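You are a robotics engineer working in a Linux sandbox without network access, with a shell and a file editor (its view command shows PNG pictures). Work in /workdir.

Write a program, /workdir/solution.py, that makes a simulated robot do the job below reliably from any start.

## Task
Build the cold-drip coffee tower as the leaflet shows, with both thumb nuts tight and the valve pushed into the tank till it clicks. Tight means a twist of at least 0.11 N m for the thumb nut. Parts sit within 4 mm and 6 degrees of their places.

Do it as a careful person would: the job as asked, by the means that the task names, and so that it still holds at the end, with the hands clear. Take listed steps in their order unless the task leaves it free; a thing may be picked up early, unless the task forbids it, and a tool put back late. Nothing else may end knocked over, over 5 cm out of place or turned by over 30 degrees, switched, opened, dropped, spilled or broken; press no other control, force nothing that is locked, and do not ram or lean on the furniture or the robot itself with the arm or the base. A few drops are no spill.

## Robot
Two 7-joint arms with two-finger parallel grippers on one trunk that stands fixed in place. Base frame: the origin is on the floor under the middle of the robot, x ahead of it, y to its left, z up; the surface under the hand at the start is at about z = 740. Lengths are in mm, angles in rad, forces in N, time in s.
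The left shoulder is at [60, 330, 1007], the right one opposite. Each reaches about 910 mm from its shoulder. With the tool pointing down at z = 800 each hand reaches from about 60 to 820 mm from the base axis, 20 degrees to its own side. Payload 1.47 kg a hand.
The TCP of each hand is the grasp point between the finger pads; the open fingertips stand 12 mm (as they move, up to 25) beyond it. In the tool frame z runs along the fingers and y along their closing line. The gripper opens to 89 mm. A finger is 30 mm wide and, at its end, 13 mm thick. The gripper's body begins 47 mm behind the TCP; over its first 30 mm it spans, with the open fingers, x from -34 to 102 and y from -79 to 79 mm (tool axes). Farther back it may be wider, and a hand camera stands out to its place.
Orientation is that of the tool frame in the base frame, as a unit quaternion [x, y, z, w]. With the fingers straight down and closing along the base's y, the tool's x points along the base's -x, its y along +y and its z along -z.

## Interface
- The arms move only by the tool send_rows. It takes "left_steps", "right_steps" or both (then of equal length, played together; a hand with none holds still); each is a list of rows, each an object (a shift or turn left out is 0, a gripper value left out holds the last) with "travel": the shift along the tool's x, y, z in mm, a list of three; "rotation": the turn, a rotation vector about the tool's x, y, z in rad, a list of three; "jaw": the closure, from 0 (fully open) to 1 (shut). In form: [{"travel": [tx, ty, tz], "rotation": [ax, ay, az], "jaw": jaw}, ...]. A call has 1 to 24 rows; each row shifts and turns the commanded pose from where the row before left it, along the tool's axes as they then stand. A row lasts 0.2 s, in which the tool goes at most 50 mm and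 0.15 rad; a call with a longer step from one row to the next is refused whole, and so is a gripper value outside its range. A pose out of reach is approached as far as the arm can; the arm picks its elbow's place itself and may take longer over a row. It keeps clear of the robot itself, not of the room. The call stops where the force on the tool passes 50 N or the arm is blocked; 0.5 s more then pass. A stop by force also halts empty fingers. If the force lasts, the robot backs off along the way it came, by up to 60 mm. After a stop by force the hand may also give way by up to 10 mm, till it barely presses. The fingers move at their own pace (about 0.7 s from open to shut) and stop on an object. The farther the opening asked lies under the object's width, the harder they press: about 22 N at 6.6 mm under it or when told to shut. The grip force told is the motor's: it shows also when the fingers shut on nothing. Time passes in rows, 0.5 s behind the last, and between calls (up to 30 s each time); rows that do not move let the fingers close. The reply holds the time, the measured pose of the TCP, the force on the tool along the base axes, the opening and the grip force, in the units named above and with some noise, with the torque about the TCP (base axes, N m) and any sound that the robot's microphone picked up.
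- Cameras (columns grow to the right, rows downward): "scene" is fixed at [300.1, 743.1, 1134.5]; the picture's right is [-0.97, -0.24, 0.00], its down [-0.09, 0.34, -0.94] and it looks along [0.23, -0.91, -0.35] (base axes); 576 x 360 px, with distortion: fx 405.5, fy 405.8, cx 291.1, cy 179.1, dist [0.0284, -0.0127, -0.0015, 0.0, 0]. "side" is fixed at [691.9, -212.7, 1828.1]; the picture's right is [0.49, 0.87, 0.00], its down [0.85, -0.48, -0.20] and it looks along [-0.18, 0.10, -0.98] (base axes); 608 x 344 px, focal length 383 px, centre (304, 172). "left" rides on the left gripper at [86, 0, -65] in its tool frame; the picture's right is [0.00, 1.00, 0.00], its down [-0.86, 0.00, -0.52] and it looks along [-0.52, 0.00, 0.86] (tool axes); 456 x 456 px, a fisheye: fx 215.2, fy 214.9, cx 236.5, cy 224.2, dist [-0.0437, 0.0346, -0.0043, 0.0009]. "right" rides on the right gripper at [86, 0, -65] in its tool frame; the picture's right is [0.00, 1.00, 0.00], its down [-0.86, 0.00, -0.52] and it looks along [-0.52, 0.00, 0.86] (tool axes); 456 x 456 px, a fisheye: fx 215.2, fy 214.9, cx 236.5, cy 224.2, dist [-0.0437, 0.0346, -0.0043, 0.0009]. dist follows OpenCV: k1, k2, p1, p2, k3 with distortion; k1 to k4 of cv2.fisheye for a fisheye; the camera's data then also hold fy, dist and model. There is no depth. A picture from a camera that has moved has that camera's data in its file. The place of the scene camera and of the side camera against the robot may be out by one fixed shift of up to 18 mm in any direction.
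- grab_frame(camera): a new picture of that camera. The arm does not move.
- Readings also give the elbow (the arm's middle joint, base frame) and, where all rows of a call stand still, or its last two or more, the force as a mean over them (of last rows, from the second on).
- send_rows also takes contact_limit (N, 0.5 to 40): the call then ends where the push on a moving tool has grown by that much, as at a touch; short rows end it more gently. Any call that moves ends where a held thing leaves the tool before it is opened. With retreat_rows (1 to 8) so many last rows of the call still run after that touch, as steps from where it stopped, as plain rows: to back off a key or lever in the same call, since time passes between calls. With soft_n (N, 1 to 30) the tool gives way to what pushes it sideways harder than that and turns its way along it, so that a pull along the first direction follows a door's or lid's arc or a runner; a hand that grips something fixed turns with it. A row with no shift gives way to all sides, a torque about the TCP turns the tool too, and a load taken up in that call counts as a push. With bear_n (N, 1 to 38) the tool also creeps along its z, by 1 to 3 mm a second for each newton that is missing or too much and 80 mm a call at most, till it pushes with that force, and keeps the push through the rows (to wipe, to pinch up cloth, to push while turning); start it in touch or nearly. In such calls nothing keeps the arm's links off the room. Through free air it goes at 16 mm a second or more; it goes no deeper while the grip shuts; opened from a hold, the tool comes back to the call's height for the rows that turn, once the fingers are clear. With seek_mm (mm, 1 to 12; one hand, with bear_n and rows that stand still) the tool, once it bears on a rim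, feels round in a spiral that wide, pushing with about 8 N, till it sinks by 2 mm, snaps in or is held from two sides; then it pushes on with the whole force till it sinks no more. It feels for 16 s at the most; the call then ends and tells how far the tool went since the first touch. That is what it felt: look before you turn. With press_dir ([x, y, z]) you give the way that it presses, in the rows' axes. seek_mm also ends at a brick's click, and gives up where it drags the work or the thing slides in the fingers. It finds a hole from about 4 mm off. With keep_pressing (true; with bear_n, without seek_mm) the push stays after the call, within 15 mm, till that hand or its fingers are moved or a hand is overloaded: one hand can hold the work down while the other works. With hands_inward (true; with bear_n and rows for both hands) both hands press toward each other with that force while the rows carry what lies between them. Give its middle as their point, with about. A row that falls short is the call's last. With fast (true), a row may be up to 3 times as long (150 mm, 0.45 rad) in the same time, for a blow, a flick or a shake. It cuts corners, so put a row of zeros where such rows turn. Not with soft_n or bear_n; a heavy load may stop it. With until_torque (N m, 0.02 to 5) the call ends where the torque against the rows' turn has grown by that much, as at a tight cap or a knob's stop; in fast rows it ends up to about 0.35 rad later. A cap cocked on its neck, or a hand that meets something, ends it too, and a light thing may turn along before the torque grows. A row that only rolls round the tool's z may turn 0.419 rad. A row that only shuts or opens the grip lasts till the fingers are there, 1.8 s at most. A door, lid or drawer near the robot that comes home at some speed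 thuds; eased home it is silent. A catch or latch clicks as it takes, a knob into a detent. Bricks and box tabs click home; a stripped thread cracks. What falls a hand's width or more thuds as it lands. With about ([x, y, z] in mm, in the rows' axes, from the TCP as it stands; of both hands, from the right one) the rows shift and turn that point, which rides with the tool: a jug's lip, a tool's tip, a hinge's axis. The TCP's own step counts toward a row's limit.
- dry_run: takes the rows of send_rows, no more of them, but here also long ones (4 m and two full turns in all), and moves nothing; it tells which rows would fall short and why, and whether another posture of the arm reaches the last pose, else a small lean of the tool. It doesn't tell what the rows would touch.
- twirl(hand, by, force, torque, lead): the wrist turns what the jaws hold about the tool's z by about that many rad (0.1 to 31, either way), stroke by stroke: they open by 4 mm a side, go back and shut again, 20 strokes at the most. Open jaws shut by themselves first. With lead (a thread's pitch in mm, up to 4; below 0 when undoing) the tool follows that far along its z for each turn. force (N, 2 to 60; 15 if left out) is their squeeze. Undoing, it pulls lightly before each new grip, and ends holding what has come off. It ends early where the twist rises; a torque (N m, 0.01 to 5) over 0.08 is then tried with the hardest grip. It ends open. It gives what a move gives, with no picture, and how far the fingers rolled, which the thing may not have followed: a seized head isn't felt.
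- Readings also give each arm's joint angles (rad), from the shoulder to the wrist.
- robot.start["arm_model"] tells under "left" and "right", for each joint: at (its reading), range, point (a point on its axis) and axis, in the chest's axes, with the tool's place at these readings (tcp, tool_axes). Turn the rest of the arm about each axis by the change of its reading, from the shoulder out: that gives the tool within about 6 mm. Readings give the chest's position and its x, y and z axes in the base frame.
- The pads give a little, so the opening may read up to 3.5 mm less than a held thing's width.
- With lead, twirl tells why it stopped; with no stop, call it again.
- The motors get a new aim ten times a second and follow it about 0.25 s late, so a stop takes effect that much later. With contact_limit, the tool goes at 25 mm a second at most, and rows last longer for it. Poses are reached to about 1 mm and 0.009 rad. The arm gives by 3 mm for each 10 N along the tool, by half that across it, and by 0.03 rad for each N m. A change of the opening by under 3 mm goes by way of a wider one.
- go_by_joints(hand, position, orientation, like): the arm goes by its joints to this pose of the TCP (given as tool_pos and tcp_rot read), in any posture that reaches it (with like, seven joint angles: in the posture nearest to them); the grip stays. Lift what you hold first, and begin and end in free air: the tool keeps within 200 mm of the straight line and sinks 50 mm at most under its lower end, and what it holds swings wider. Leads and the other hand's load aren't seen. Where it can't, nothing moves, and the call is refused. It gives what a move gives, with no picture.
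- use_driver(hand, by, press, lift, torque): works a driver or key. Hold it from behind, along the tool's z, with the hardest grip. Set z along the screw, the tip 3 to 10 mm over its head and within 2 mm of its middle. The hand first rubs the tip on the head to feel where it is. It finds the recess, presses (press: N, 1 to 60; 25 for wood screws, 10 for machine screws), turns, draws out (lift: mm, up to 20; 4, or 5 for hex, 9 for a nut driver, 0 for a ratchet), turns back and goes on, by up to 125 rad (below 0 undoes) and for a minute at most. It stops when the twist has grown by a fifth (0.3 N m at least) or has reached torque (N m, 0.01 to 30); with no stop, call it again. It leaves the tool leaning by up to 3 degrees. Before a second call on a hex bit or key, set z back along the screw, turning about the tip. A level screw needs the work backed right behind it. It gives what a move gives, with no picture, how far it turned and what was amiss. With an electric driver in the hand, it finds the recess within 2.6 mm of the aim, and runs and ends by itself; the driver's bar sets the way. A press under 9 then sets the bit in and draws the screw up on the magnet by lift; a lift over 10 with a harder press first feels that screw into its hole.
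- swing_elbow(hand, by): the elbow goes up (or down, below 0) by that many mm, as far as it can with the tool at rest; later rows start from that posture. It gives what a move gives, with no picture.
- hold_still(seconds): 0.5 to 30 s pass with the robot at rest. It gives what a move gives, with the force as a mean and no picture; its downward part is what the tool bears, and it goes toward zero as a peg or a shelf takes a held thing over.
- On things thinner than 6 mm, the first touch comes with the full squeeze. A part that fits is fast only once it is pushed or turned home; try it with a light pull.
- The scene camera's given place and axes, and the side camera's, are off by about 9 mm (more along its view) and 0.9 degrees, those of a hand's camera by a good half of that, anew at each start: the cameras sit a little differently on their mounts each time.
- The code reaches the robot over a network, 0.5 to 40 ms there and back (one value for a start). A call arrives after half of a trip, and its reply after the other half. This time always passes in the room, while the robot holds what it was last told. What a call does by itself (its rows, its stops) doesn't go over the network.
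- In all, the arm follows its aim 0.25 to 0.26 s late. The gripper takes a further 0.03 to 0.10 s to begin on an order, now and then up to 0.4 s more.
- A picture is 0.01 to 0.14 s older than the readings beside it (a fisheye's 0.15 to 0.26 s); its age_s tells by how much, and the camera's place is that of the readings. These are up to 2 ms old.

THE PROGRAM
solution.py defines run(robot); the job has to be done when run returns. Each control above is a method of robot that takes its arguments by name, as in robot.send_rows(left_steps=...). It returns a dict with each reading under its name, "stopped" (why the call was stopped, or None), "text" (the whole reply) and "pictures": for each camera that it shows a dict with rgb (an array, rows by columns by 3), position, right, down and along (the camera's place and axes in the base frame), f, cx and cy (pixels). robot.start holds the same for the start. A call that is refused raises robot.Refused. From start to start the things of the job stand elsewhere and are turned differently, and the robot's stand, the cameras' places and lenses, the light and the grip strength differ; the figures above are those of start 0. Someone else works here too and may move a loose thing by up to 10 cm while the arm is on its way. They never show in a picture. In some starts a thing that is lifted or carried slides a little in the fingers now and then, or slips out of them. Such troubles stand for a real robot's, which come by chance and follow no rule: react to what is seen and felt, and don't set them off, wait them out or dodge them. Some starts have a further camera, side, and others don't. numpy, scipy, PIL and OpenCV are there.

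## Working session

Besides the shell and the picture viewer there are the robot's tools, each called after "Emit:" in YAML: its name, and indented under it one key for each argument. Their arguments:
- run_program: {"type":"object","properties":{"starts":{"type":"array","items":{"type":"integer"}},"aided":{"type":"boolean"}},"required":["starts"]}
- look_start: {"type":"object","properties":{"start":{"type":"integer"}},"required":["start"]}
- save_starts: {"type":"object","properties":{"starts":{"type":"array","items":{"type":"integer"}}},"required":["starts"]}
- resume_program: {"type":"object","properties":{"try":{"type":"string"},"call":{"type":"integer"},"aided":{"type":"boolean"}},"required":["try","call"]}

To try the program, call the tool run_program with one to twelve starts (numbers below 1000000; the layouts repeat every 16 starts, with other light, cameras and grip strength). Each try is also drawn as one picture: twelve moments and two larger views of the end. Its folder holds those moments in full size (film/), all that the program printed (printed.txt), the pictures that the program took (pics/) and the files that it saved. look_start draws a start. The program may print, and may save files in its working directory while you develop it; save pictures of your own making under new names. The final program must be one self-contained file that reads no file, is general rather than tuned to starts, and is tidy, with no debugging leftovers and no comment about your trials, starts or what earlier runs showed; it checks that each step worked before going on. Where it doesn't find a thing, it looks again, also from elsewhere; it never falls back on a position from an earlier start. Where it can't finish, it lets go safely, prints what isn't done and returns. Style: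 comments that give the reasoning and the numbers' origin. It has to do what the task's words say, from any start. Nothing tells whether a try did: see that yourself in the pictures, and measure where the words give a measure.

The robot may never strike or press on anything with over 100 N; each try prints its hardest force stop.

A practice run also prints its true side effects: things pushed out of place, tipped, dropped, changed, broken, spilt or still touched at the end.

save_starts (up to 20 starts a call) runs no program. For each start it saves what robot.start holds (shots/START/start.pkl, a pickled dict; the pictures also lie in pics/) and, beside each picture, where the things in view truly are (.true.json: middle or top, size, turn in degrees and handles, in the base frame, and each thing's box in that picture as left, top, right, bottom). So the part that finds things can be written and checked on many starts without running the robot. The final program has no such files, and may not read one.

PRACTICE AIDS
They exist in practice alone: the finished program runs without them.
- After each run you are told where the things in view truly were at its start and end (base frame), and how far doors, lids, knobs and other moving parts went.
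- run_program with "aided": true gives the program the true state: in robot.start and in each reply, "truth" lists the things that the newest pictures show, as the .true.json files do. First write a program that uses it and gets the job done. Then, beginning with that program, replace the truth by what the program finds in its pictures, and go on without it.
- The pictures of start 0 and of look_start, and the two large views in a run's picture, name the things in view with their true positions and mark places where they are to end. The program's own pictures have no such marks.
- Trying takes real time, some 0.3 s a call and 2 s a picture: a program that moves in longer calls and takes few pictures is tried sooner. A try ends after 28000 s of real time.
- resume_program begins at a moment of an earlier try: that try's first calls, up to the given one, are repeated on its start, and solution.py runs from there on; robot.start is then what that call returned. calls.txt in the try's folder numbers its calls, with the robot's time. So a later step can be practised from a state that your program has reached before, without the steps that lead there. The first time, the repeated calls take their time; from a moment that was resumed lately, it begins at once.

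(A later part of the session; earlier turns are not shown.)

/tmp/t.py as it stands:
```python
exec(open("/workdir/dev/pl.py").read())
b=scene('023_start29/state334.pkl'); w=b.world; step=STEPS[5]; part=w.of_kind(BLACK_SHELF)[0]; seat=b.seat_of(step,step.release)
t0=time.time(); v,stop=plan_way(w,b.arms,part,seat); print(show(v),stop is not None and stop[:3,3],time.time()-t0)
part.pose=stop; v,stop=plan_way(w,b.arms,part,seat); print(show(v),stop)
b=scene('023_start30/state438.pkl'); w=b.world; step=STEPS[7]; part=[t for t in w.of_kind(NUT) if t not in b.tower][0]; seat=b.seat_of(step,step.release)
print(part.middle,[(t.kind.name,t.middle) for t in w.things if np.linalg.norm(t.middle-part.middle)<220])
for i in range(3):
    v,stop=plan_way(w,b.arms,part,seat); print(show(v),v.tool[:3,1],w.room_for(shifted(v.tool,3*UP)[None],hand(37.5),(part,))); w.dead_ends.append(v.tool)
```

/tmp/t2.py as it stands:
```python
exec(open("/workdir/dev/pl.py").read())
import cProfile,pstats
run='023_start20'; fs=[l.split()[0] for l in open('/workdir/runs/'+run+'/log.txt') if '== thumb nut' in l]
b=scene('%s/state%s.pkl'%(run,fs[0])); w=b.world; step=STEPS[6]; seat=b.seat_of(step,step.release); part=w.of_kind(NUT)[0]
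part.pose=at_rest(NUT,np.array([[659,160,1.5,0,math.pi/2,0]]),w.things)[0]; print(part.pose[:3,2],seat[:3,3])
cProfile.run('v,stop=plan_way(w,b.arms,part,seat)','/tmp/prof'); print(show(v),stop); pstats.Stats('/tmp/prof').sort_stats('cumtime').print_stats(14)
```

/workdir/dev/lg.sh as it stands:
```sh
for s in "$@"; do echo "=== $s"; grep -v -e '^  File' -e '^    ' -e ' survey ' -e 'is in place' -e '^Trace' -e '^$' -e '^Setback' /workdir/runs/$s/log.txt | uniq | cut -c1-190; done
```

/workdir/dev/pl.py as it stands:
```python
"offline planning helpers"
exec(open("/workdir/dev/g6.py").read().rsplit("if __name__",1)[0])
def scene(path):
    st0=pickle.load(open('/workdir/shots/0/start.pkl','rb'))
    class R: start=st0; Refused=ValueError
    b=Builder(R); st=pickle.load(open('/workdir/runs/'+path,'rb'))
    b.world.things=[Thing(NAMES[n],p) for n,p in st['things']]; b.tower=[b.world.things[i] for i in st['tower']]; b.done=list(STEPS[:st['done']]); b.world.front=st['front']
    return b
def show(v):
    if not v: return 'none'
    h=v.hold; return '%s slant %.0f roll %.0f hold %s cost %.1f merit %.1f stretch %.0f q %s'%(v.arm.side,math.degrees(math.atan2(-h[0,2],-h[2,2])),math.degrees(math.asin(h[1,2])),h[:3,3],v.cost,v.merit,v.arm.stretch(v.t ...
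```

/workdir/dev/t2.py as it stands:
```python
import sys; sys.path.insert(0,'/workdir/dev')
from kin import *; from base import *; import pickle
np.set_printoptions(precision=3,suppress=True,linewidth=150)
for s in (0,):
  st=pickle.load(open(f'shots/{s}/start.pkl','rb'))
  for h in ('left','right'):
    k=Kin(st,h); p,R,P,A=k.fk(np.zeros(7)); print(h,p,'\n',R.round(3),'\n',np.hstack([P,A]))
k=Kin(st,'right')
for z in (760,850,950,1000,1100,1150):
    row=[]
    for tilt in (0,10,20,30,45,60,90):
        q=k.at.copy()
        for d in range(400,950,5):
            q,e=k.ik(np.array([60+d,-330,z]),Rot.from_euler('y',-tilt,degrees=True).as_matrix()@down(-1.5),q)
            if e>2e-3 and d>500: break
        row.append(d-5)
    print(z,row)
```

```bash
cd /workdir; cat src/25_sight.py src/27_fit.py
```

```text
# ------------------------------------------------------------------ pictures

class Camera:
    """A hand camera: its lens, how it really sits on its mount, and its colour cast."""

    def __init__(self, picture):
        self.focal = np.array([picture["f"], picture["fy"]], np.float32)
        self.centre = np.array([picture["cx"], picture["cy"]], np.float32)
        self.bend = [float(k) for k in picture["dist"][::-1]] + [1.0]
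        self.mount = np.eye(4)      # from the given pose to the true one
        self.white = None           # the table's colour as this camera shows it

    def pixels(self, points):
        """Where points given in the camera's frame show: the fisheye model of cv2."""
        points = points.astype(np.float32)
        across = np.hypot(points[..., 0], points[..., 1]) + 1e-6
        angle = np.minimum(np.arctan2(across, points[..., 2]), 1.5)
        scale = 0.0
        for k in self.bend:
            scale = scale * angle * angle + k
        return points[..., :2] * (scale * angle / across)[..., None] * self.focal + self.centre

    def rays(self, pixels):
        flat = (pixels - self.centre) / self.focal
        angle = bent = np.linalg.norm(flat, axis=1)
        for _ in range(8):
            angle = bent / np.polyval(self.bend, angle ** 2)
        return np.c_[unit(flat) * np.sin(angle)[:, None], np.cos(angle)]

    def calibrate(self, views):
        """Finds the mount's error from features that several views share, and the colour cast.

        The rays to one feature from two places must lie in one plane with those places.
        """
        sift, matcher, found = cv2.SIFT_create(contrastThreshold=0.015), cv2.BFMatcher(), []
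        for view in views:
            grey = cv2.resize(cv2.cvtColor(view.rgb, cv2.COLOR_RGB2GRAY), None, fx=1.5, fy=1.5)
            free = cv2.erode(view.free.astype(np.uint8), np.ones((7, 7)))
            keys, looks = sift.detectAndCompute(grey, cv2.resize(free, grey.shape[::-1]))
            # SIFT counts from a corner a quarter of a pixel off; resizing counts from the picture's edge.
            found.append((self.rays((np.array([key.pt for key in keys]) + 0.25) / 1.5 - 0.5), looks))
        pairs = np.array([(i, j, *found[i][0][best.queryIdx], *found[j][0][best.trainIdx])
                          for i in range(len(views)) for j in range(i) if apart(views[i].given, views[j].given) > 30
                          for best, second in matcher.knnMatch(found[i][1], found[j][1], k=2)
                          if best.distance < 0.7 * second.distance])
        first, second = pairs[:, :2].astype(int).T
        given = np.array([view.given for view in views])

        def misses(error):
            poses = given @ pose(error[:3], error[3:] / 200)
            a = np.einsum("nij,nj->ni", poses[first, :3, :3], pairs[:, 2:5])
            b = np.einsum("nij,nj->ni", poses[second, :3, :3], pairs[:, 5:])
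            base = poses[first, :3, 3] - poses[second, :3, 3]
            spread = np.linalg.norm(np.hstack([np.cross(a, base), np.cross(b, base)]), axis=1)
            return np.append(self.focal[0] * np.sum(np.cross(a, b) * base, 1) / spread, error / 30)

        error = np.zeros(6)
        for tolerance in (3, 1, 0.3):
            error = least_squares(misses, error, loss="cauchy", f_scale=tolerance).x
        self.mount = pose(error[:3], error[3:] / 200)
        # The lit table top is the brightest large surface under the hands.
        table = np.mgrid[420:760:10, -600:500:10, TABLE:TABLE + 1].reshape(3, -1).T
        colours = np.vstack([view.rgb[rows[free], columns[free]] for view in views
                             for rows, columns, free in [view.cells(table)]]).astype(float)
        self.white = np.median(colours[colours.sum(1) > np.percentile(colours.sum(1), 70)], axis=0)


class View:
    """One picture from a hand camera."""

    def __init__(self, camera, picture, tool, gap):
        self.camera, self.rgb = camera, picture["rgb"]
        axes = Rotation.from_matrix(np.array([picture["right"], picture["down"], picture["along"]]).T)
        self.given = pose(picture["position"], axes.as_rotvec())
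        self.tool, self.gap = tool, gap
        self.mask_hand()
        self.colours = self.grain = None

    @property
    def pose(self):
        return self.given @ self.camera.mount

    def pixels(self, points):
        frame = self.pose
        return self.camera.pixels((points - frame[:3, 3]) @ frame[:3, :3])

    def blot(self, mask, points):
        """Clears a mask over a convex body, and a pixel beyond."""
        hull = cv2.convexHull(self.pixels(points).round().astype(np.int32))
        cv2.polylines(cv2.fillConvexPoly(mask, hull, 0), [hull], True, 0, 2)

    def mask_hand(self, load=None):
        """Marks as free what is neither beyond the lens's rim nor behind the hand or its load (tool frame)."""
        free = np.zeros(self.rgb.shape[:2], np.uint8)
        cv2.circle(free, tuple(int(c) for c in self.camera.centre), int(1.055 * self.camera.focal[0]), 1, -1)
        bodies = [carry(load.pose, solid.skin) for solid in load.kind.solids] if load else []
        for corners in hand_outline(self.gap) + bodies:
            self.blot(free, carry(self.tool, corners))
        free[[0, 1, -2, -1]] = free[:, [0, 1, -2, -1]] = 0
        self.free = free > 0

    def from_hand(self):
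        """The same view in the tool's frame, in which a load stands still."""
        view = copy.copy(self)
        view.given, view.tool = inverse(self.tool) @ self.given, np.eye(4)
        view.mask_hand()
        return view

    def develop(self, load=None):
        """Works out the maps of colours and of edge directions, once the camera is calibrated."""
        self.mask_hand(load)
        picture = cv2.GaussianBlur(self.rgb.astype(np.float32), None, 0.7) / self.camera.white.astype(np.float32)
        # Edges are kept as doubled angles, so that their sign is of no account; from 2 % a pixel on they count alike.
        dx, dy = (cv2.Sobel(np.log(picture + 0.08), -1, *order, scale=1 / 8) for order in ((1, 0), (0, 1)))
        xx, yy, xy = (cv2.GaussianBlur(product.mean(2), None, 0.6) for product in (dx * dx, dy * dy, dx * dy))
        norm = cv2.dilate(xx + yy, np.ones((5, 5))) + 0.02 ** 2
        self.grain = (127 * np.dstack([yy - xx, -2 * xy]) / norm[..., None]).astype(np.int8)
        red, green, blue = np.moveaxis(picture + 1e-3, 2, 0)
        # In units of the table's colour the hue is about 0.3 for brass, 0.57 for wood and 0.95 for red.
        warmth, hue = 1 - blue / red, (red - green) / np.maximum(red - blue, 1e-3)
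        plain, busy = (red > 0.42) & (np.abs(warmth) < 0.1), cv2.blur(xx + yy, (3, 3)) > 0.03 ** 2
        self.colours = (BRASS * ((warmth > 0.15) & (hue < 0.46)) + RED * ((warmth > 0.3) & (hue > 0.76))
                        + WOOD * ((warmth > 0.22) & (np.abs(hue - 0.61) < 0.15))
                        + DARK * ((red < 0.43) & (warmth < 0.15)) + SLATE * ((red > 0.33) & (warmth < -0.08))
                        + PAPER * plain + PALE * (busy & (red > 0.35) & (warmth < 0.1))).astype(np.uint8)

    def cells(self, points):
        """The rows and columns at which points show, and whether the picture is free there."""
        columns, rows = np.moveaxis(np.clip(self.pixels(points) + 0.5, 0, len(self.rgb) - 1).astype(np.intp), -1, 0)
        return rows, columns, self.free[rows, columns]

    def unexplained(self, things):
        """The free part of the picture, less what some things fill; a board's top is left, for what lies on it."""
        open_ = self.free.astype(np.uint8)
        for thing in things:
            for solid in thing.kind.solids:
                if solid.colour == SLATE and solid is thing.kind.key:
                    corners = solid.centre + solid.half * [[-1, -1, 1], [1, -1, 1], [1, 1, 1], [-1, 1, 1]]
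                    rim = np.linspace(corners, np.roll(corners, -1, 0), 8).swapaxes(0, 1).reshape(-1, 3)
                    cv2.polylines(open_, [self.pixels(carry(thing.pose, rim)).round().astype(np.int32)], True, 0, 7)
                elif solid.colour != GLASS and thing.kind is not SHELF_BOARD:
                    self.blot(open_, carry(thing.pose, solid.skin))
        return open_

    def unhidden(self, points, things):
        """Which of some points (n x 3) none of the things hides."""
        eye, clear = self.pose[:3, 3], np.ones(len(points), bool)
        for thing in in_the_way(things, eye, points):
            back = inverse(thing.pose)
            clear &= ~thing.kind.hides(carry(back, points), carry(back, eye[None]))
        return clear

    def edges_of(self, kind, frame, others, reach):
        """Looks for a thing's edges within reach mm of where they should show.

        Returns for each point that should show: the point, the direction in which it was sought,
        how far along that the edge lies (99 for none), and the pixels that a millimetre makes there.
        """
        eye = self.pose[:3, 3]
        local_eye = carry(inverse(frame), eye[None])
        outline, shown = (part[0] for part in kind.outline(local_eye[None]))
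        points, tangents = carry(frame, outline[:, :3]), outline[:, 3:] @ frame[:3, :3].T
        shown = shown & ~kind.hides(outline[:, :3], local_eye) & self.unhidden(points, others)
        points, tangents = points[shown], unit(tangents[shown])
        normals = unit(np.cross(points - eye, tangents))
        scale = self.camera.focal[0] / np.linalg.norm(points - eye, axis=1)
        steps = np.maximum(reach, 1.6 / scale)[:, None] * np.linspace(-1.25, 1.25, 21)
        # Three profiles side by side, a pixel apart, are averaged against the grain.
        aside = tangents[:, None] / scale[:, None, None] * np.array([-1, 0, 1])[:, None, None, None]
        samples = points[:, None] + steps[..., None] * normals[:, None] + aside
        free = self.cells(samples[1, :, 4:17:6])[2].all(1)
        if not free.any():
            return points[free], normals[free], scale[free], scale[free]
        pixels = self.pixels(samples[:, free]).astype(np.float32)
        picture = self.rgb.astype(np.float32)
        profile = sum(cv2.remap(picture, row, None, cv2.INTER_CUBIC) for row in pixels) / 3
        points, normals, scale, steps = points[free], normals[free], scale[free], steps[free]
        stride = steps[:, 1] - steps[:, 0]
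        slope = np.linalg.norm(profile[:, 2:] - profile[:, :-2], axis=2) / (2 * stride * scale)[:, None]
        slope /= profile.mean((1, 2))[:, None] + 10
        before, here, after = slope[:, :-2], slope[:, 1:-1], slope[:, 2:]
        # A faint edge close by beats a strong one farther off; under 2 % a pixel is grain or shadow.
        merit = np.sqrt(here) * ((here >= before) & (here > after) & (here > 0.02))
        merit *= np.exp(-1.2 * np.linspace(-1, 1, 17) ** 2)
        each, best = np.arange(len(merit)), merit.argmax(1)
        fine = ((after - before) / (2 * (2 * here - before - after) + 1e-9))[each, best]
        return points, normals, np.where(merit[each, best] > 0, steps[each, best + 2] + fine * stride, 99.0), scale


def in_the_way(things, eye, points):
    """Those things that come near the lines of sight from an eye to some points."""
    if not len(points):
        return []
    middle = points.mean(0)
    spread, way = np.linalg.norm(points - middle, axis=1).max(), middle - eye
    return [thing for thing in things for away in [thing.middle - eye]
            if np.linalg.norm(away - np.clip(away @ way / (way @ way), 0, 1) * way) < thing.kind.size + spread]


# ------------------------------------------------------------------ fitting shapes to edges

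def edge_equations(thing, pivot, view, others, reach):
    """One equation for each edge found, in pixels: the rates of a small move of the thing
    (shift and turn about a pivot, base axes), those of the camera on its mount, and the miss.
    """
    others = [other for other in others if other is not thing]
    points, normals, misses, scale = view.edges_of(thing.kind, thing.pose, others, reach)
    camera = view.pose
    own = np.hstack([normals, np.cross(points - pivot, normals)])
    mount = -np.hstack([normals @ camera[:3, :3], np.cross(points - camera[:3, 3], normals) @ camera[:3, :3]])
    return np.c_[own, mount, misses] * scale[:, None]


def robust_step(rates, misses, stiffness, pull, tolerance):
    """Least squares that shrugs off misses of more than about tolerance, with a prior."""
    step = np.zeros(rates.shape[1])
    for widen in (2.5, 1.5, 1, 1):
        weighted = rates.T / (1 + ((misses - rates @ step) / (widen * tolerance)) ** 2) ** 2
        step = np.linalg.solve(weighted @ rates + stiffness, weighted @ misses + stiffness @ pull)
    return step


def nudge(things, step):
    """Shifts some things together, and turns them about the first one's middle."""
    move = pose(things[0].middle + step[:3], step[3:]) @ pose(-things[0].middle)
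    for thing in things:
        thing.pose = move @ thing.pose


def fit(things, views, others, doubt, reaches=(3, 2, 1.2, 1.2)):
    """Draws some things, as one body, onto their edges in some views.

    doubt tells how far they may be off, in mm along and in rad about the axes.
    """
    stiffness, moved = np.diag(1 / np.square(doubt)), np.zeros(6)
    for reach in reaches:
        rows = np.vstack([edge_equations(thing, things[0].middle, view, others, reach)
                          for thing in things for view in views])
        step = robust_step(rows[:, :6], rows[:, 12], stiffness, -moved, 0.6 * reach)
        nudge(things, step)
        moved += step


def refine_mount(camera, views, things, others):
    """Refines a camera's mount on things of known size that stand flat at a known height.

    Shared features alone leave the scale and the height some millimetres in doubt.
    """
    views = [view for view in views if view.camera is camera]
    count, moved = len(things), np.zeros(6)
    for reach in (4, 3, 2, 1.2, 1.2):
        rates, misses = [], []
        for i, thing in enumerate(things):
            rows = np.vstack([edge_equations(thing, thing.middle, view, others, reach) for view in views])
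            rates.append(np.hstack([rows[:, 6:12], np.kron(np.eye(count)[i], rows[:, [0, 1, 5]])]))
            misses.append(rows[:, 12])
        stiffness = np.diag(1 / np.square([3, 3, 3, 0.002, 0.002, 0.002] + [5, 5, 0.1] * count))
        step = robust_step(np.vstack(rates), np.hstack(misses), stiffness, np.r_[-moved, np.zeros(3 * count)], 0.4 * reach)
        camera.mount = camera.mount @ pose(step[:3], step[3:6])
        moved += step[:6]
        for thing, (x, y, turn) in zip(things, step[6:].reshape(-1, 3)):
            nudge([thing], np.array([x, y, 0, 0, 0, turn]))
```

```bash
cd /workdir; cat src/28_find.py; ls /tmp/t.py /tmp/t2.py; ls runs/023_start20 runs/023_start30; ls shots | head -30; df -h /workdir | tail -1
```

```text
# ------------------------------------------------------------------ finding things

GRID = 4        # mm between the places at which things are sought
SURE = 0.25     # the certainty from which on a thing counts as seen, where nothing matches it better
CLEAR = 0.32    # the certainty that clutter doesn't reach, so that there is no need to look further


def likeness(kind, poses, views, others=()):
    """How well a kind would match some views at each of some poses: (by its edges, by its colour).

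    Both are 1 at the best, and about 0 on bare table or in clutter.
    """
    totals = np.zeros((4, len(poses)))
    turns = np.swapaxes(poses[:, :3, :3], 1, 2)
    spots, normals = kind.spots[:, :3], kind.spots[:, 3:]
    for view in views:
        eyes = (view.pose[:3, 3] - poses[:, :3, 3])[:, None] @ poses[:, :3, :3]
        outline, shown = kind.outline(eyes)
        count = outline.shape[1]
        local = np.hstack([outline[..., :3], np.broadcast_to(spots, (len(poses),) + spots.shape)])
        points = carry(poses, local)
        rows, columns, seen = view.cells(points)
        seen &= np.hstack([shown, np.sum(unit(eyes - spots) * normals, -1) > 0.3]) & ~kind.hides(local, eyes)
        if others:
            seen &= view.unhidden(points.reshape(-1, 3), others).reshape(seen.shape)
        ahead = points[:, :count] + outline[..., 3:] @ turns
        u, v = np.moveaxis(view.pixels(ahead) - view.pixels(points[:, :count]), -1, 0)
        grain = view.grain[rows[:, :count], columns[:, :count]]
        along = (grain[..., 0] * (u * u - v * v) + grain[..., 1] * 2 * u * v) / (127 * (u * u + v * v) + 1e-6)
        coloured = view.colours[rows[:, count:], columns[:, count:]] & kind.key.colour > 0
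        totals += [(along * seen[:, :count]).sum(1), seen[:, :count].sum(1),
                   (coloured & seen[:, count:]).sum(1), seen[:, count:].sum(1)]
    # A pose of which little can be seen must not win on a few lucky points.
    return totals[0] / (totals[1] + 0.3 * count), totals[2] / (totals[3] + 0.2 * len(spots))


def best_views(thing, views, others, least=0.0):
    """The seven views that show most of a thing, and from nearest by."""
    others = [other for other in others if other is not thing]
    points = carry(thing.pose, thing.kind.skin[::max(1, len(thing.kind.skin) // 24)]) + 2 * UP
    worth = [np.mean(view.cells(points)[2] & view.unhidden(points, others)) ** 2
             / np.linalg.norm(view.pose[:3, 3] - thing.middle) for view in views]
    return [views[i] for i in np.argsort(worth)[::-1][:7] if worth[i] > least]


def at_rest(kind, spots, others):
    """The poses of a kind that rests at some spots: (x and y of its key, heading, height over the table,
    lean about its x, lean about its y).

    A round thing that is down at the table takes the height of a board under it, and tips where its foot
    overhangs the edge.
    """
    poses = spin(spots[:, 2]) @ pose(turn=np.c_[spots[:, 4:], 0 * spots[:, 0]])
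    poses[:, :2, 3] = spots[:, :2] - carry(poses, kind.key.centre[None])[:, 0, :2]
    skin = carry(poses, kind.skin)
    poses[:, 2, 3] = TABLE + spots[:, 3] - skin[..., 2].min(1)
    lowest = skin[..., 2] < skin[..., 2].min(1, keepdims=True) + 0.1
    foot = (np.hypot(*kind.skin[:, :2].T) * lowest).max(1) * (np.abs(np.sin(spots[:, 4])) < 1e-3)
    for under in (other for other in others if kind.round and other.kind in PLATFORMS and spots[:, 3].mean() < 8):
        step, middles = 2 * under.kind.key.half[2], carry(poses, kind.middle[None])[:, 0] * [1, 1, 0] + TABLE * UP
        probes = carry(inverse(under.pose), middles[:, None] + [[0, 0, 0], [1, 0, 0], [0, 1, 0]])
        out, *beside = under.kind.key.sideways(probes).T
        poses[out < 0, 2, 3] += step
        tips = (out >= 0) & (out < foot - 1) & (step < foot)
        if tips.any():
            away = unit(np.c_[beside[0] - out, beside[1] - out, 0 * out][tips])
            slant = np.arctan2(step - 0.5, (out + 0.9 * foot)[tips])
            toes = middles[tips] + foot[tips, None] * away
            poses[tips] = pose(toes, np.cross(UP, away) * slant[:, None]) @ pose(-toes) @ poses[tips]
    return poses


def agreement(kind, views, others, area, floor=0.0):
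    """Level layers of a grid over an area (least and greatest x, y), at the heights where a kind's key
    can be over some floor. Yields each layer's points, and how far the views agree on the key's colour at them.
    """
    grid = np.moveaxis(np.mgrid[area[0]:area[2]:GRID, area[1]:area[3]:GRID, 0:1][..., 0], 0, -1)
    unknown = [view.unexplained(others) for view in views]
    key = kind.key.centre + (0 if kind.round else kind.key.half * UP)
    heights = carry(at_rest(kind, kind.rests, ()), key[None])[:, 0, 2] + floor
    for z in heights[np.unique(heights // 12, return_index=True)[1]] + 4 * kind.round * (not floor):
        points = grid + z * UP
        votes, weights = np.zeros(grid.shape[:2]), 1e-5
        for view, open_ in zip(views, unknown):
            rows, columns, _ = view.cells(points)
            weight = open_[rows, columns] / np.sum((points - view.pose[:3, 3]) ** 2, axis=-1)
            votes, weights = votes + weight * (view.colours[rows, columns] & kind.key.colour > 0), weights + weight
        yield points, votes / weights


def round_hints(kind, views, others, area, floor=0.0):
    """Spots of the colour of a round kind's key, the strongest first."""
    spots, hints = [], []
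    for points, share in agreement(kind, views, others, area, floor):
        share = cv2.GaussianBlur(share ** 2, None, 0.75 * kind.key.half[0] / GRID)
        peaks = (share == cv2.dilate(share, np.ones((7, 7)))) & (share > 5e-4)
        spots += zip(share[peaks], points[peaks, :2])
    spots.sort(key=lambda spot: -spot[0])
    for strength, place in spots:
        if strength > 0.15 * spots[0][0] and all(np.linalg.norm(place - hint[:2]) > 9 for hint in hints):
            hints.append(np.r_[place, 0, floor, 0, 0])
    return hints


def square_hints(kind, views, others, area):
    """Middles and headings of patches that have a box's colour, the best fitting in size first."""
    boxes = []
    for points, share in agreement(kind, views, others, area):
        patches = (cv2.blur(share, (3, 3)) > 0.55).astype(np.uint8)
        for contour in cv2.findContours(patches, cv2.RETR_EXTERNAL, cv2.CHAIN_APPROX_NONE)[0]:
            place, sides, angle = cv2.minAreaRect(points[contour[:, 0, 1], contour[:, 0, 0], :2].astype(np.float32))
            misfit = np.abs(np.log((np.sort(sides)[::-1] + GRID) / (2 * kind.key.half[:2]))).sum()
            heading = math.radians(angle + 90 * (sides[0] < sides[1])) % math.pi - math.pi     # a leaflet faces us
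            boxes += [(misfit, *place, heading + turn, 0, 0, 0) for turn in (0, math.pi)[:1 + (kind is GLASS_BOARD)]]
    return [np.array(box[1:]) for box in sorted(boxes) if box[0] < min(1.5, min(boxes)[0] + 0.4)]


def breed(kind, spots, spread, views, others):
    """The best pose from among some spots: the likeliest are kept, and new ones scattered ever closer to them.

    spread tells for each of a spot's numbers how far it is scattered at first.
    """
    random = np.random.default_rng(1)
    for share in (1.0, 0.5, 0.25, 0.0):
        poses = at_rest(kind, spots, others)
        edges, colour = likeness(kind, poses, views[:5])
        order = np.argsort(-edges - 0.15 * np.minimum(colour / kind.tinge, 1.0 if kind.round else 2.0))[:len(spread)]
        spots = np.vstack([spots[order], *(spots[order] + random.normal(0, share * spread, (6,) + spread.shape))])
    return poses[order[0]], edges[order[0]]


def resting_poses(kind, hint, views, others, propped):
    """The best pose near a hint, and how well its edges match, for each way in which a kind rests.

    With propped, these are instead other leans, in bands: those of a thing that lies against another.
    """
    random, step = np.random.default_rng(1), 4 / kind.size
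    bands = resting(*[(lean, 0) for lean in (20, 55, 90, 125, 160)] if kind.round else [(12, 14), (-12, 14)])
    # How far a spot's numbers may be from the hint, and how finely they are varied; the last three if propped.
    wide = np.array([6, 6, 9, 2, 0.2, 0] if kind.round else [11, 11, 0.04, 8, 0.15, 0.12])
    fine = np.array([2.5, 2.5, step, 1.5, step, 0] if kind.round else [2.5, 2.5, step, 2.5, 3 * step, step])
    for rest in bands if propped else kind.rests:
        turning = abs(math.sin(rest[4])) > 1e-3 or not kind.round
        free = np.array([1, 1, turning] + [propped] * 3)
        spots = hint + rest + random.normal(0, wide * np.maximum(free, [0, 0, 1, 0, 0, 0]),
                                            (200 + 300 * turning + 300 * propped, 6))
        yield breed(kind, spots, np.tile(fine * free, (25 if propped else 10, 1)), views, others)


def certainty(thing, views, others, by_colour=True):
    """How surely a thing is where it is thought to be: 0.3 to 0.55 where it is, seldom over 0.25 elsewhere.

    Edges must run its way and lie within a pixel of its own; and its colour must show, unless that is waived.
    """
    others = [other for other in others if other is not thing]
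    (edges,), (colour,) = likeness(thing.kind, thing.pose[None], views, others)
    misses = np.hstack([found[2] * found[3] for view in views
                        for found in [view.edges_of(thing.kind, thing.pose, others, 1.0)]])
    sharp = np.exp(-misses ** 2 / 0.7).sum() / (len(misses) + 5)
    return math.sqrt(max(edges, 0) * sharp) * (min(1.0, colour / thing.kind.tinge) if by_colour else 1.0)


FLAT = (5, 5, 0.01, 1e-4, 1e-4, 0.1)        # the doubt about a thing that stands flat at a known height
ASLANT = (5, 5, 1.5, 0.05, 0.05, 0.1)


def bore_odds(nut, views):
    """A factor for a nut's certainty, from its ends: they look alike but for the dark bore in the foot."""
    foot, top = 0.0, 0.0
    for view, (z, up) in itertools.product(views, ((0.0, -1), (2 * NUT.middle[2], 1))):
        inner, outer = (carry(nut.pose, circle(radius, z)[:, :3]) for radius in (2, 6))
        facing = up * unit(view.pose[:3, 3] - inner.mean(0)) @ nut.pose[:3, 2]
        if facing > 0.25 and view.cells(outer)[2].all():
            inner, outer = (np.percentile(view.rgb[view.cells(ring)[:2]][:, 0], 25) for ring in (inner, outer))
            # A bore has under 0.75 of the brightness of the face around it, and a plain middle over 0.85.
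            dark = facing * np.clip(4 - 5 * inner / (outer + 1), -1, 1)
            foot, top = foot + dark * (up < 0), top + dark * (up > 0)
    return 0.7 if top > foot + 0.2 and max(top, -foot) > 0.2 else 1.2 if foot > 0.2 else 1.0


def appraise(kind, frame, views, others, by_colour, doubt=None):
    """Fits a kind to its edges from some pose on: (certainty, thing)."""
    thing = Thing(kind, frame)
    fit([thing], views, others, doubt or (FLAT if abs(frame[2, 2]) > 0.9999 else ASLANT))
    # Upside down, a thing has much the same outline, and it seldom lies so.
    odds = bore_odds(thing, views) if kind is NUT else 0.9 if thing.pose[2, 2] < -0.7 else 1.0
    return odds * plausible(thing, others) * certainty(thing, views, others, by_colour), thing


def end_for_end(kind, frame):
    """The pose of a thing with its key turned round in its place, and as high up as before."""
    turned = frame @ pose(2 * kind.key.centre) @ pitch(math.pi)
    return shifted(turned, (carry(frame, kind.skin)[:, 2].min() - carry(turned, kind.skin)[:, 2].min()) * UP)


def likeliest(results):
    return max(results, key=lambda result: result[0], default=(0.0, None))


def identify(kind, hint, views, others, by_colour, propped=False):
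    """How a kind would best rest near a hint: (certainty, thing)."""
    guess = Thing(kind, at_rest(kind, hint + kind.rests[:1], others)[0])
    views = best_views(guess, views, others)
    bred = list(resting_poses(kind, hint, views, others, propped)) if len(views) > 1 else []
    bred += [(end_for_end(kind, frame), edges) for frame, edges in bred if kind is NUT]
    results = [appraise(kind, frame, views, others, by_colour) for frame, edges in bred
               if edges > 0.6 * max(0.1, *(rival for _, rival in bred))]
    log.extend(results)
    return likeliest([(0.0, guess)] + results)


def plausible(thing, others):
    """Whether a thing's key is outside all other things."""
    key = carry(thing.pose, thing.kind.key.centre[None])
    return all(other.kind.distance(carry(inverse(other.pose), key))[0] > 0 for other in others)


def recognise(kind, hints, views, others, by_colour=True, known=()):
    """Matches of a kind near some hints, added to those known: each a (certainty, thing)."""
    results = [identify(kind, hint, views, others, by_colour) for hint in hints]
    # A shelf that is 15 degrees aslant still matches fairly well as a flat one.
    if likeliest([*results, *known])[0] < CLEAR + 0.08 * (kind in SHELVES):
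        # A propped pose has more freedom to match by chance, and so counts for less.
        for i in np.argsort([-mark for mark, _ in results], kind="stable")[:2]:
            mark, thing = identify(kind, hints[i], views, others, by_colour, propped=True)
            results.append((0.85 * mark, thing))
    return [*results, *known]


def find(kind, views, others, area, least=SURE, mirages=()):
    """The best match of a kind in an area that none of the other things explains; None if none is good.

    Mirages are matches known to be false.
    """
    hints = (round_hints if kind.round else square_hints)(kind, views, others, area)[:8]
    mark, thing = likeliest((mark, thing) for mark, thing in recognise(kind, hints, views, others) if not any(
        false.kind is kind and np.linalg.norm(false.middle - thing.middle) < 10 for false in mirages))
    return thing if mark > least else None


def find_on(shelf, kind, views, others):
    """A round thing that has fallen on a shelf, or None."""
    corners = carry(shelf.pose, shelf.kind.skin)
    low, high = corners.min(0), corners.max(0)
    hints = round_hints(kind, views, [other for other in others if other is not shelf], (*low[:2], *high[:2]), high[2] - TABLE)
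    mark, thing = likeliest(recognise(kind, hints[:3], views, others))
    return thing if mark > CLEAR else None


def find_close(thing, views, others):
    """The best match for a thing about where it was: (certainty, thing)."""
    kind = thing.kind
    # From close by, a pale thing's faces look as plain as the table.
    by_colour = kind.key.colour != PALE
    # Its old pose has already matched other views, and counts for a little more; a new lean counts for less.
    known = [(odds * mark, old) for odds, doubt in ((1.08, None), (0.88, ASLANT))
             for mark, old in [appraise(kind, thing.pose, views, others, by_colour, doubt)]]
    hint = np.r_[carry(thing.pose, kind.key.centre[None])[0, :2], heading_of(thing.pose), 0, 0, 0]
    return likeliest(recognise(kind, [hint], views, others, by_colour, known))


def match_tower(tower, frame, views, others):
    """Fits a copy of the tower to its edges, from some pose of the stand on: (certainty, the stand)."""
    trial = [Thing(thing.kind, frame @ inverse(tower[0].pose) @ thing.pose) for thing in tower]
    fit(trial, views, trial + others, FLAT, reaches=(5, 3, 2, 1.2, 1.2))
    # The lower parts may be hidden or in shadow, so it is enough that one part shows well.
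    return max(certainty(thing, views, trial + others, by_colour=False) for thing in trial), trial[0]


def find_tower(tower, views, others):
    """The best match for the tower within about 10 cm and 30 degrees of where it was: (certainty, the stand)."""
    known = match_tower(tower, tower[0].pose, views, others)
    if known[0] > 0.38:     # some parts of a tower that stands a little aside still match up to 0.36
        return known
    shelves = [Slab(168, 58, step.seat, step.seat + 11, step.kind.key.colour, "top foot")
               for step in STEPS[:len(tower) - 1] if step.kind in SHELVES]
    kind, frame = Kind("tower", STAND.solids + shelves, round_=False), tower[0].pose
    random, scale = np.random.default_rng(1), np.array([1, 1, 0.007, 0, 0, 0])
    for scatter, count, spread in (55, 2000, 8), (5, 200, 2.5):
        spots = np.r_[frame[:2, 3], heading_of(frame), 0, 0, 0] + random.normal(0, scatter * scale, (count, 6))
        frame = breed(kind, spots, np.tile(spread * scale, (25, 1)), views, others)[0]
    mark, stand = match_tower(tower, frame, views, others)
    return (mark, stand) if 0.85 * mark > known[0] else known


def measure_grip(kind, grip, views):
    """A load's pose in the tool frame, from views in that frame and the pose that it last had.

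    The pads centre it between them, but it can slide in their plane and turn about their closing line.
    """
    random, pads = np.random.default_rng(1), np.array([0.0, 0.0, 10.0])
    slides = random.normal(0, [5, 5, 0.1], (900, 3)) * np.c_[np.ones((900, 2)), np.arange(900) % 3 == 0]
    # Its weight may also draw it down its own axis, as far as its waist is long.
    drawn = np.outer(np.linspace(0, -min(30, 2 * kind.waist.half[2] + 3), 300), [grip[0, 2], grip[2, 2], 0])
    slides = np.vstack([slides, random.normal(drawn, [2, 2, 0])])
    for spread in (1.5, 0.7, 0.3, 0.0):
        poses = pose(pads + slides[:, :2] @ np.eye(3)[::2]) @ pitch(slides[:, 2]) @ pose(-pads) @ grip
        # Of two poses that match alike, the one that has moved less is taken; flat pads resist a turn.
        marks = likeness(kind, poses, views)[0] - 0.003 * np.linalg.norm(slides * [1, 1, 200], axis=1)
        order = np.argsort(-marks)[:12]
        scatter = random.normal(0, spread, (8, len(order), 3)) * [1, 1, 0.5 / kind.size]
        slides = np.vstack([slides[order], *(slides[order] + scatter)])
    load = Thing(kind, poses[order[0]])
    fit([load], views, (), (1, 0.3, 1, 0.005, 0.005, 0.005), reaches=(1.5, 1, 0.7))
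    # From its one place the camera is sure of a direction to 2 mm, but of a distance only to 4 or worse. So a
    # shift along the line of sight counts for little, and for least where the load's weight can't have caused it.
    shifts = carry(load.pose, kind.skin) - carry(grip, kind.skin)
    sight = unit(load.middle - views[0].pose[:3, 3])
    doubt = 0.95 - 0.2 * (sight @ grip[:3, 2]) ** 2
    return load.pose if np.mean(np.sum(shifts ** 2, 1) - doubt * (shifts @ sight) ** 2) > 2.1 ** 2 else grip
log=[]
/tmp/t.py
/tmp/t2.py
runs/023_start20:
calls.txt
d001_survey.pkl
d002_tower.pkl
d003_tower.pkl
d004_tower.pkl
d005_tower.pkl
d006_tower.pkl
d007_confirm.pkl
d008_grip.pkl
d009_tower.pkl
d010_grip.pkl
d011_confirm.pkl
d012_grip.pkl
d013_tower.pkl
d014_tower.pkl
d015_confirm.pkl
d016_grip.pkl
d017_tower.pkl
d018_tower.pkl
d019_confirm.pkl
d020_grip.pkl
d021_tower.pkl
d022_tower.pkl
d023_confirm.pkl
d024_grip.pkl
d025_tower.pkl
d026_tower.pkl
d027_confirm.pkl
d028_grip.pkl
d029_tower.pkl
d030_tower.pkl
d031_confirm.pkl
d032_grip.pkl
d033_tower.pkl
d034_tower.pkl
d035_confirm.pkl
d036_grip.pkl
d037_confirm.pkl
d038_again.pkl
d039_confirm.pkl
d040_grip.pkl
d041_tower.pkl
d042_tower.pkl
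d043_tower.pkl
d044_confirm.pkl
d045_confirm.pkl
d046_grip.pkl
d047_tower.pkl
d048_grip.pkl
d049_confirm.pkl
d050_again.pkl
d051_confirm.pkl
d052_grip.pkl
d053_tower.pkl
d054_grip.pkl
d055_confirm.pkl
d056_again.pkl
d057_confirm.pkl
d058_grip.pkl
d059_tower.pkl
d060_tower.pkl
d061_tower.pkl
d062_tower.pkl
d063_confirm.pkl
d064_grip.pkl
d065_tower.pkl
d066_tower.pkl
d067_confirm.pkl
d068_grip.pkl
d069_tower.pkl
d070_tower.pkl
d071_confirm.pkl
d072_grip.pkl
d073_tower.pkl
d074_tower.pkl
film.png
log.txt
printed.txt
solution.py
state103.pkl
state1107.pkl
state1139.pkl
state1341.pkl
state1379.pkl
state141.pkl
state1454.pkl
state1483.pkl
state1520.pkl
state1558.pkl
state179.pkl
state541.pkl
state580.pkl
state623.pkl
state662.pkl
state699.pkl
state736.pkl
state775.pkl
state833.pkl
state880.pkl
state898.pkl

runs/023_start30:
calls.txt
d001_survey.pkl
d002_tower.pkl
d003_confirm.pkl
d004_grip.pkl
d005_tower.pkl
d006_tower.pkl
d007_confirm.pkl
d008_grip.pkl
d009_tower.pkl
d010_tower.pkl
d011_confirm.pkl
d012_grip.pkl
d013_tower.pkl
d014_tower.pkl
d015_confirm.pkl
d016_grip.pkl
d017_tower.pkl
d018_tower.pkl
d019_confirm.pkl
d020_grip.pkl
d021_tower.pkl
d022_tower.pkl
d023_confirm.pkl
d024_grip.pkl
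d025_confirm.pkl
d026_grip.pkl
d027_tower.pkl
d028_tower.pkl
d029_confirm.pkl
d030_grip.pkl
d031_tower.pkl
d032_tower.pkl
d033_tower.pkl
d034_confirm.pkl
d035_confirm.pkl
d036_confirm.pkl
d037_confirm.pkl
d038_confirm.pkl
d039_confirm.pkl
d040_confirm.pkl
d041_confirm.pkl
film.png
log.txt
printed.txt
solution.py
state109.pkl
state147.pkl
state185.pkl
state238.pkl
state276.pkl
state315.pkl
state378.pkl
state420.pkl
state438.pkl
state452.pkl
state466.pkl
state480.pkl
state494.pkl
state508.pkl
state522.pkl
state536.pkl
0
1
10
11
12
13
14
15
2
3
4
5
6
7
8
9
/dev/vda        252G  3.7G   78G   5% /
```

```bash
cd /workdir; cat /tmp/t.py; echo ------; cat /tmp/t2.py; echo -----; cat dev/p1.py; echo ----; bash dev/lg.sh 023_start20 | sed -n 60,150p
```

```text
exec(open("/workdir/dev/pl.py").read())
b=scene('023_start29/state334.pkl'); w=b.world; step=STEPS[5]; part=w.of_kind(BLACK_SHELF)[0]; seat=b.seat_of(step,step.release)
t0=time.time(); v,stop=plan_way(w,b.arms,part,seat); print(show(v),stop is not None and stop[:3,3],time.time()-t0)
part.pose=stop; v,stop=plan_way(w,b.arms,part,seat); print(show(v),stop)
b=scene('023_start30/state438.pkl'); w=b.world; step=STEPS[7]; part=[t for t in w.of_kind(NUT) if t not in b.tower][0]; seat=b.seat_of(step,step.release)
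print(part.middle,[(t.kind.name,t.middle) for t in w.things if np.linalg.norm(t.middle-part.middle)<220])
for i in range(3):
    v,stop=plan_way(w,b.arms,part,seat); print(show(v),v.tool[:3,1],w.room_for(shifted(v.tool,3*UP)[None],hand(37.5),(part,))); w.dead_ends.append(v.tool)
------
exec(open("/workdir/dev/pl.py").read())
import cProfile,pstats
run='023_start20'; fs=[l.split()[0] for l in open('/workdir/runs/'+run+'/log.txt') if '== thumb nut' in l]
b=scene('%s/state%s.pkl'%(run,fs[0])); w=b.world; step=STEPS[6]; seat=b.seat_of(step,step.release); part=w.of_kind(NUT)[0]
part.pose=at_rest(NUT,np.array([[659,160,1.5,0,math.pi/2,0]]),w.things)[0]; print(part.pose[:3,2],seat[:3,3])
cProfile.run('v,stop=plan_way(w,b.arms,part,seat)','/tmp/prof'); print(show(v),stop); pstats.Stats('/tmp/prof').sort_stats('cumtime').print_stats(14)
-----
"how often is there a plan for a dropped part?"
exec(open("/workdir/dev/pl.py").read())
rng=np.random.default_rng(int(sys.argv[3])); kind=NAMES[sys.argv[1]]; lean=float(sys.argv[2]); res=[]
for run in sorted(glob.glob('/workdir/runs/023_*')):
    fs=[l.split()[0] for l in open(run+'/log.txt') if '== '+kind.name in l]
    if not fs: continue
    b=scene('%s/state%s.pkl'%(run[14:],fs[0])); w=b.world; step=[s for s in STEPS if s.kind is kind][0]; seat=b.seat_of(step,step.release)
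    part=[t for t in w.of_kind(kind) if t not in b.tower][0]; p0=part.middle
    for i in range(int(sys.argv[4])):
        while True:
            xy=p0[:2]+rng.normal(0,60,2); P=at_rest(kind,np.array([[*xy,rng.uniform(0,6.28),0,math.radians(lean),0]]),w.things)[0]
            if xy[0]>w.front and w.room_for(shifted(P,1.5*UP)[None],kind.balls(np.eye(4)),(part,))[0]>0.5: break
        part.pose=P; t0=time.time(); v,stop=plan_way(w,b.arms,part,seat); r='none' if not v else 'direct' if stop is None else 'stop%d'%round(lean_of(stop)); res.append(r)
        if not v:
            top=pose([*part.middle[:2],carry(part.pose,part.kind.skin)[:,2].max()]); r+=' drag '+str(bool(b.upright_visit(Thing(SPOT,top),5.0,np.arange(24)*math.pi/12)))
            near=sorted((round(float(t.kind.distance(carry(inverse(t.pose),part.middle[None]))[0])),t.kind.name) for t in w.things if t is not part)[:2]
            print(run[14:],part.middle.round(),r,near,'%.0fs'%(time.time()-t0),flush=True)
import collections; print(kind.name,lean,collections.Counter(res))
----
699 1017   tower True 3  c 0.47 err [ 1.1 -0.7 -0. ] tilt 0/0 yaw 0.0 | host err [ 0.4 -0.8  0.1] tilt 0/0
699 1017   seat [0.41 0.22 0.16] err [ 0.3 -0.1 -0.9] tilt 1/0 z 130.1 cpu 125
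699 1017 == drip spreader
708 1032   confirm True 3 [(0.46, 0)] err [ 0.5 -0.7  0.6] tilt 0/0
708 1032   grasp right slant -0 roll 0 hold [ 5.   0.  29.2] cost -10.9 [ 0.4  0.  -0.5  2.6  0.   0.6 -0.1]
713 1040   held gap 42.0
722 1054   grip change [0. 0. 0.] [0. 0. 0.] c 0.29 err [ 0.4 -0.2 -0.8] tilt 0/2 | prior err [ 0.4 -0.2 -0.8] tilt 0/2
722 1054   tower True 3  c 0.46 err [ 0.7 -0.6 -0. ] tilt 0/0 yaw 0.1 | host err [ 0.1 -0.6 -0. ] tilt 0/0
725 1060   let go: off plan [ 0.7  0.6 -0.4] pokes [172.6]
736 1075   tower True 3  c 0.47 err [ 0.5 -1.  -0. ] tilt 0/0 yaw 0.1 | host err [ 0.2 -0.8 -0.1] tilt 0/0
736 1075   seat [0.57 0.27] err [ 0.  -0.3  0.5] tilt 1/0 z 172.8 cpu 131
736 1075 == black shelf
746 1096   confirm True 3 [(0.42, 0)] err [-0.1  1.2  0.5] tilt 0/0 yaw 0.5
746 1096   grasp left slant -30 roll 0 hold [-10.6   0.   17.9] cost -8.9 [ 0.2  1.  -0.1  1.   0.7  1.2  2.2]
751 1106   held gap 58.0
761 1126   grip change [-2.1  0.3  4.6] [0.1 0.3 0.2] c 0.35 err [ 1.7 -0.6  3.1] tilt 22/23 yaw -0.5 | prior err [-2.1 -2.1  6.3] tilt 22/23 yaw -0.5
761 1126   tower True 3  c 0.44 err [-0.2  0.4 -0. ] tilt 0/0 yaw -0.3 | host err [-0.2  0.4 -0. ] tilt 0/0 yaw -0.3
764 1133   let go: off plan [ 0.4 -1.1  3.1] pokes [228.2]
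775 1146   tower True 3  c 0.40 err [ 0.1  0.5 -0. ] tilt 0/0 yaw -0.2 | host err [ 0.1  0.5 -0. ] tilt 0/0 yaw -0.2
775 1146   seat [0.44 0.05] err [-0.2  1.5  0.2] tilt 0/0 yaw -0.1 z 224.7 cpu 139
775 1146 == thumb nut
784 1172   confirm True 3 [(0.46, 0)] err [0.2 1.3 0.1] tilt 0/0
784 1172   grasp left slant -0 roll 0 hold [-0.   0.  26.4] cost -10.9 [ 0.1  0.5  0.1  1.8 -0.1  0.8 -1.3]
789 1180   held gap 24.4
789 1180   set down [521.9  75.  748. ]
792 1184   grip change [0. 0. 0.] [0. 0. 0.] c 0.31 err [0.7 0.8 0.4] tilt 0/0 | prior err [0.7 0.8 0.4] tilt 0/0
794 1187   let go: off plan [ 0.5 -1.4 -0.1] pokes [7.9]
807 1213   confirm True 3 [(0.45, 0)] err [ 0.9 -0.1  0.1] tilt 0/0
807 1213   grasp right slant -0 roll 0 hold [-0.   0.  26.4] cost -10.6 [ 1.   0.8 -0.5  1.5  0.4  1.  -1.4]
812 1221   held gap 24.2
813 1225     send_rows heard: thud
813 1225     send_rows stopped in row 12 (right hand): the held thing left the tool; the commanded pose is now the measured one
813 1225     astray right [ 0.79  0.63 -0.52  1.24  0.39  1.39 -1.37] [ 0.36 -0.19 -0.02  2.03 -0.    1.3  -0.97] 265.5
813 1225 ## Setback: the thumb nut has left the fingers.
815 1228 ## Looking for the thumb nut again.
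825 1246     astray right [ 0.9   0.87 -0.79  1.14  0.59  1.35  0.3 ] [ 0.46  0.73 -0.02  1.16  0.01  1.25  0.57] 1.5
828 1252     astray right [ 1.16  0.91 -1.02  1.23  0.76  1.39  1.63] [ 0.61  0.66 -0.06  1.28  0.04  1.21  1.98] 1.8
831 1256     astray right [ 1.17  0.89 -1.17  1.26  0.8   1.48  2.4 ] [ 0.55  0.57 -0.08  1.3   0.05  1.27  2.77] 2.2
833 1257   found again thumb nut [543.  52. 757.] err [-0.5  0.1  0.1] tilt 0/180
833 1257 == thumb nut
835 1266     adopt
843 1275   confirm True 3 [(0.45, 0)] err [-0.  -0.1  0.1] tilt 0/0
843 1275   grasp right slant -0 roll 0 hold [-0.   0.  26.4] cost -10.2 [ 1.1  0.9 -0.3  1.2  0.2  1.1  2.9]
848 1285   held gap 24.7
858 1302   grip change [0. 0. 0.] [0. 0. 0.] c 0.34 err [-0.3 -0.4  0.4] tilt 0/0 | prior err [-0.3 -0.4  0.4] tilt 0/0
858 1302   tower True 3  c 0.46 err [ 0.3 -0.6 -0. ] tilt 0/0 yaw -0.1 | host err [ 0.3 -0.6 -0. ] tilt 0/0 yaw -0.1
862 1309   felt grip [0. 0. 0.] [247.8]
869 1317   let go: off plan [-0.5 -0.   0.1] pokes [246.3, 249.9, 241.8]
880 1329   tower True 3  c 0.41 err [ 0.7  0.7 -0. ] tilt 0/0 yaw -0.1 | host err [ 0.7  0.7 -0. ] tilt 0/0 yaw -0.1
880 1329   seat [0.46 0.53 0.27] err [ 0.5  0.2 -0.2] tilt 1/0 z 241.7 cpu 170
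880 1329 == tighten
884 1395     twirl fingers rolled: 14.992
886 1454     twirl fingers rolled: 14.992
888 1492     twirl fingers rolled: 7.54
888 1492     twirl stopped: the twist at the wrist rose to the torque asked for
898 1503   tower True 3  c 0.42 err [-0.6  0.6 -0. ] tilt 0/0 yaw 0.0 | host err [-0.6  0.6 -0. ] tilt 0/0 yaw 0.0
898 1503   seat [0.56 0.45 0.21] err [-0.4 -0.3 -0.6] tilt 2/0 z 235.3 cpu 173
898 1503   nut err [-0.4 -0.3 -0.6] tilt 2/0 z 235.3
898 1503 == thumb nut
907 1520   confirm True 3 [(0.28, 0), (0.23, 91), (0.36, 5), (0.34, 2), (0.32, 176), (0.32, 178)] err [-0.6 -0.5  2.9] tilt 5/180
916 1536   confirm True 3 [(0.28, 0), (0.24, 90)] err [-0.  -1.   3.6] tilt 3/180
916 1536   grasp right slant -0 roll 0 hold [-0.   0.  24.4] cost -10.7 [ 0.3  0.7  0.5  1.6 -0.2  1.   2. ]
921 1544   held gap 24.9
930 1559   grip change [-3.6  0.   3.1] [ 0.  -0.3  0. ] c 0.43 err [-2.6  1.1  0.1] tilt 0/178 | prior err [ 0.5 -0.7  3.2] tilt 0/178
930 1559   tower True 3  c 0.42 err [-0.1  0.4 -0. ] tilt 0/0 yaw -0.2 | host err [-0.1  0.4 -0. ] tilt 0/0 yaw -0.2
934 1567   felt grip [0. 0. 0.] [248.2]
1099 1726 ## Setback: the thumb nut stops 7 mm above its place.
1099 1726   set down [536.9  45.  748. ]
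1102 1732   grip change [0. 0. 0.] [0. 0. 0.] c 0.24 err [-2.7  1.9  0.7] tilt 0/179 | prior err [-2.7  1.9  0.7] tilt 0/179
1104 1737   let go: off plan [0.1 0.5 0.1] pokes [248.5, 251.5, 248.3, 251.1, 248.3, 251.2, 248.5, 250.3, 248.2, 251.1, 248.4, 251.3, 248.1, 250.7, 248.3, 251.3, 248.3, 250.6, 248.4, 250.8, 
1107 1741 == thumb nut
1116 1754   confirm True 3 [(0.25, 0), (0.23, 91), (0.36, 3), (0.37, 10), (0.29, 172), (0.38, 176)] err [-0.4  0.1 -0.1] tilt 176/180
1116 1754 ## Looking for the thumb nut again.
1125 1804     astray left [-0.21  0.68  0.96  1.55 -0.58  1.22  0.92] [ 0.52  0.46 -0.02  1.58  0.01  1.09  0.56] 2.0
1129 1810     adopt
1137 1820   found again thumb nut [537.  41. 757.] err [0.1 0.5 0.1] tilt 0/180
1137 1820 ## Setback: no arm could take the thumb nut from where it seemed to lie to its place.
1139 1823 == thumb nut
1150 1846   confirm True 3 [(0.34, 0), (0.25, 93)] err [0.3 0.1 3.1] tilt 1/180
1150 1846   grasp right slant -0 roll 0 hold [-0.   0.  26.4] cost -10.8 [ 0.6  0.7 -0.   1.5  0.   1.  -1.5]
1155 1855   held gap 24.7
1164 1870   grip change [0. 0. 0.] [0. 0. 0.] c 0.36 err [-0.1 -0.5  2.7] tilt 0/179 | prior err [-0.1 -0.5  2.7] tilt 0/179
1164 1870   tower True 3  c 0.46 err [ 0.5  0.1 -0. ] tilt 0/0 yaw -0.2 | host err [ 0.5  0.1 -0. ] tilt 0/0 yaw -0.2
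1168 1877   felt grip [-2.   0.   2.8] [250.8]
1333 2036 ## Setback: the thumb nut stops 7 mm above its place.
1333 2036   set down [536.9  45.  748. ]
1336 2042   grip change [0. 0. 0.] [0. 0. 0.] c 0.23 err [-1.1 -1.2  1.2] tilt 0/175 | prior err [-1.1 -1.2  1.2] tilt 0/175
1338 2045   let go: off plan [-0.5  0.1  1.2] pokes [248.1, 250.9, 248.0, 250.7, 248.1, 251.5, 248.0, 251.2, 247.8, 251.7, 247.9, 251.7, 247.9, 250.0, 248.0, 251.0, 248.2, 250.5, 247.8, 250.
1341 2049 == thumb nut
1350 2061   confirm True 3 [(0.32, 0)] err [ 0.5 -0.5  2.9] tilt 1/180
1350 2061   grasp right slant -0 roll 0 hold [-0.   0.  26.4] cost -10.8 [ 0.5  0.5  0.2  1.8 -0.1  0.8 -1.1]
```

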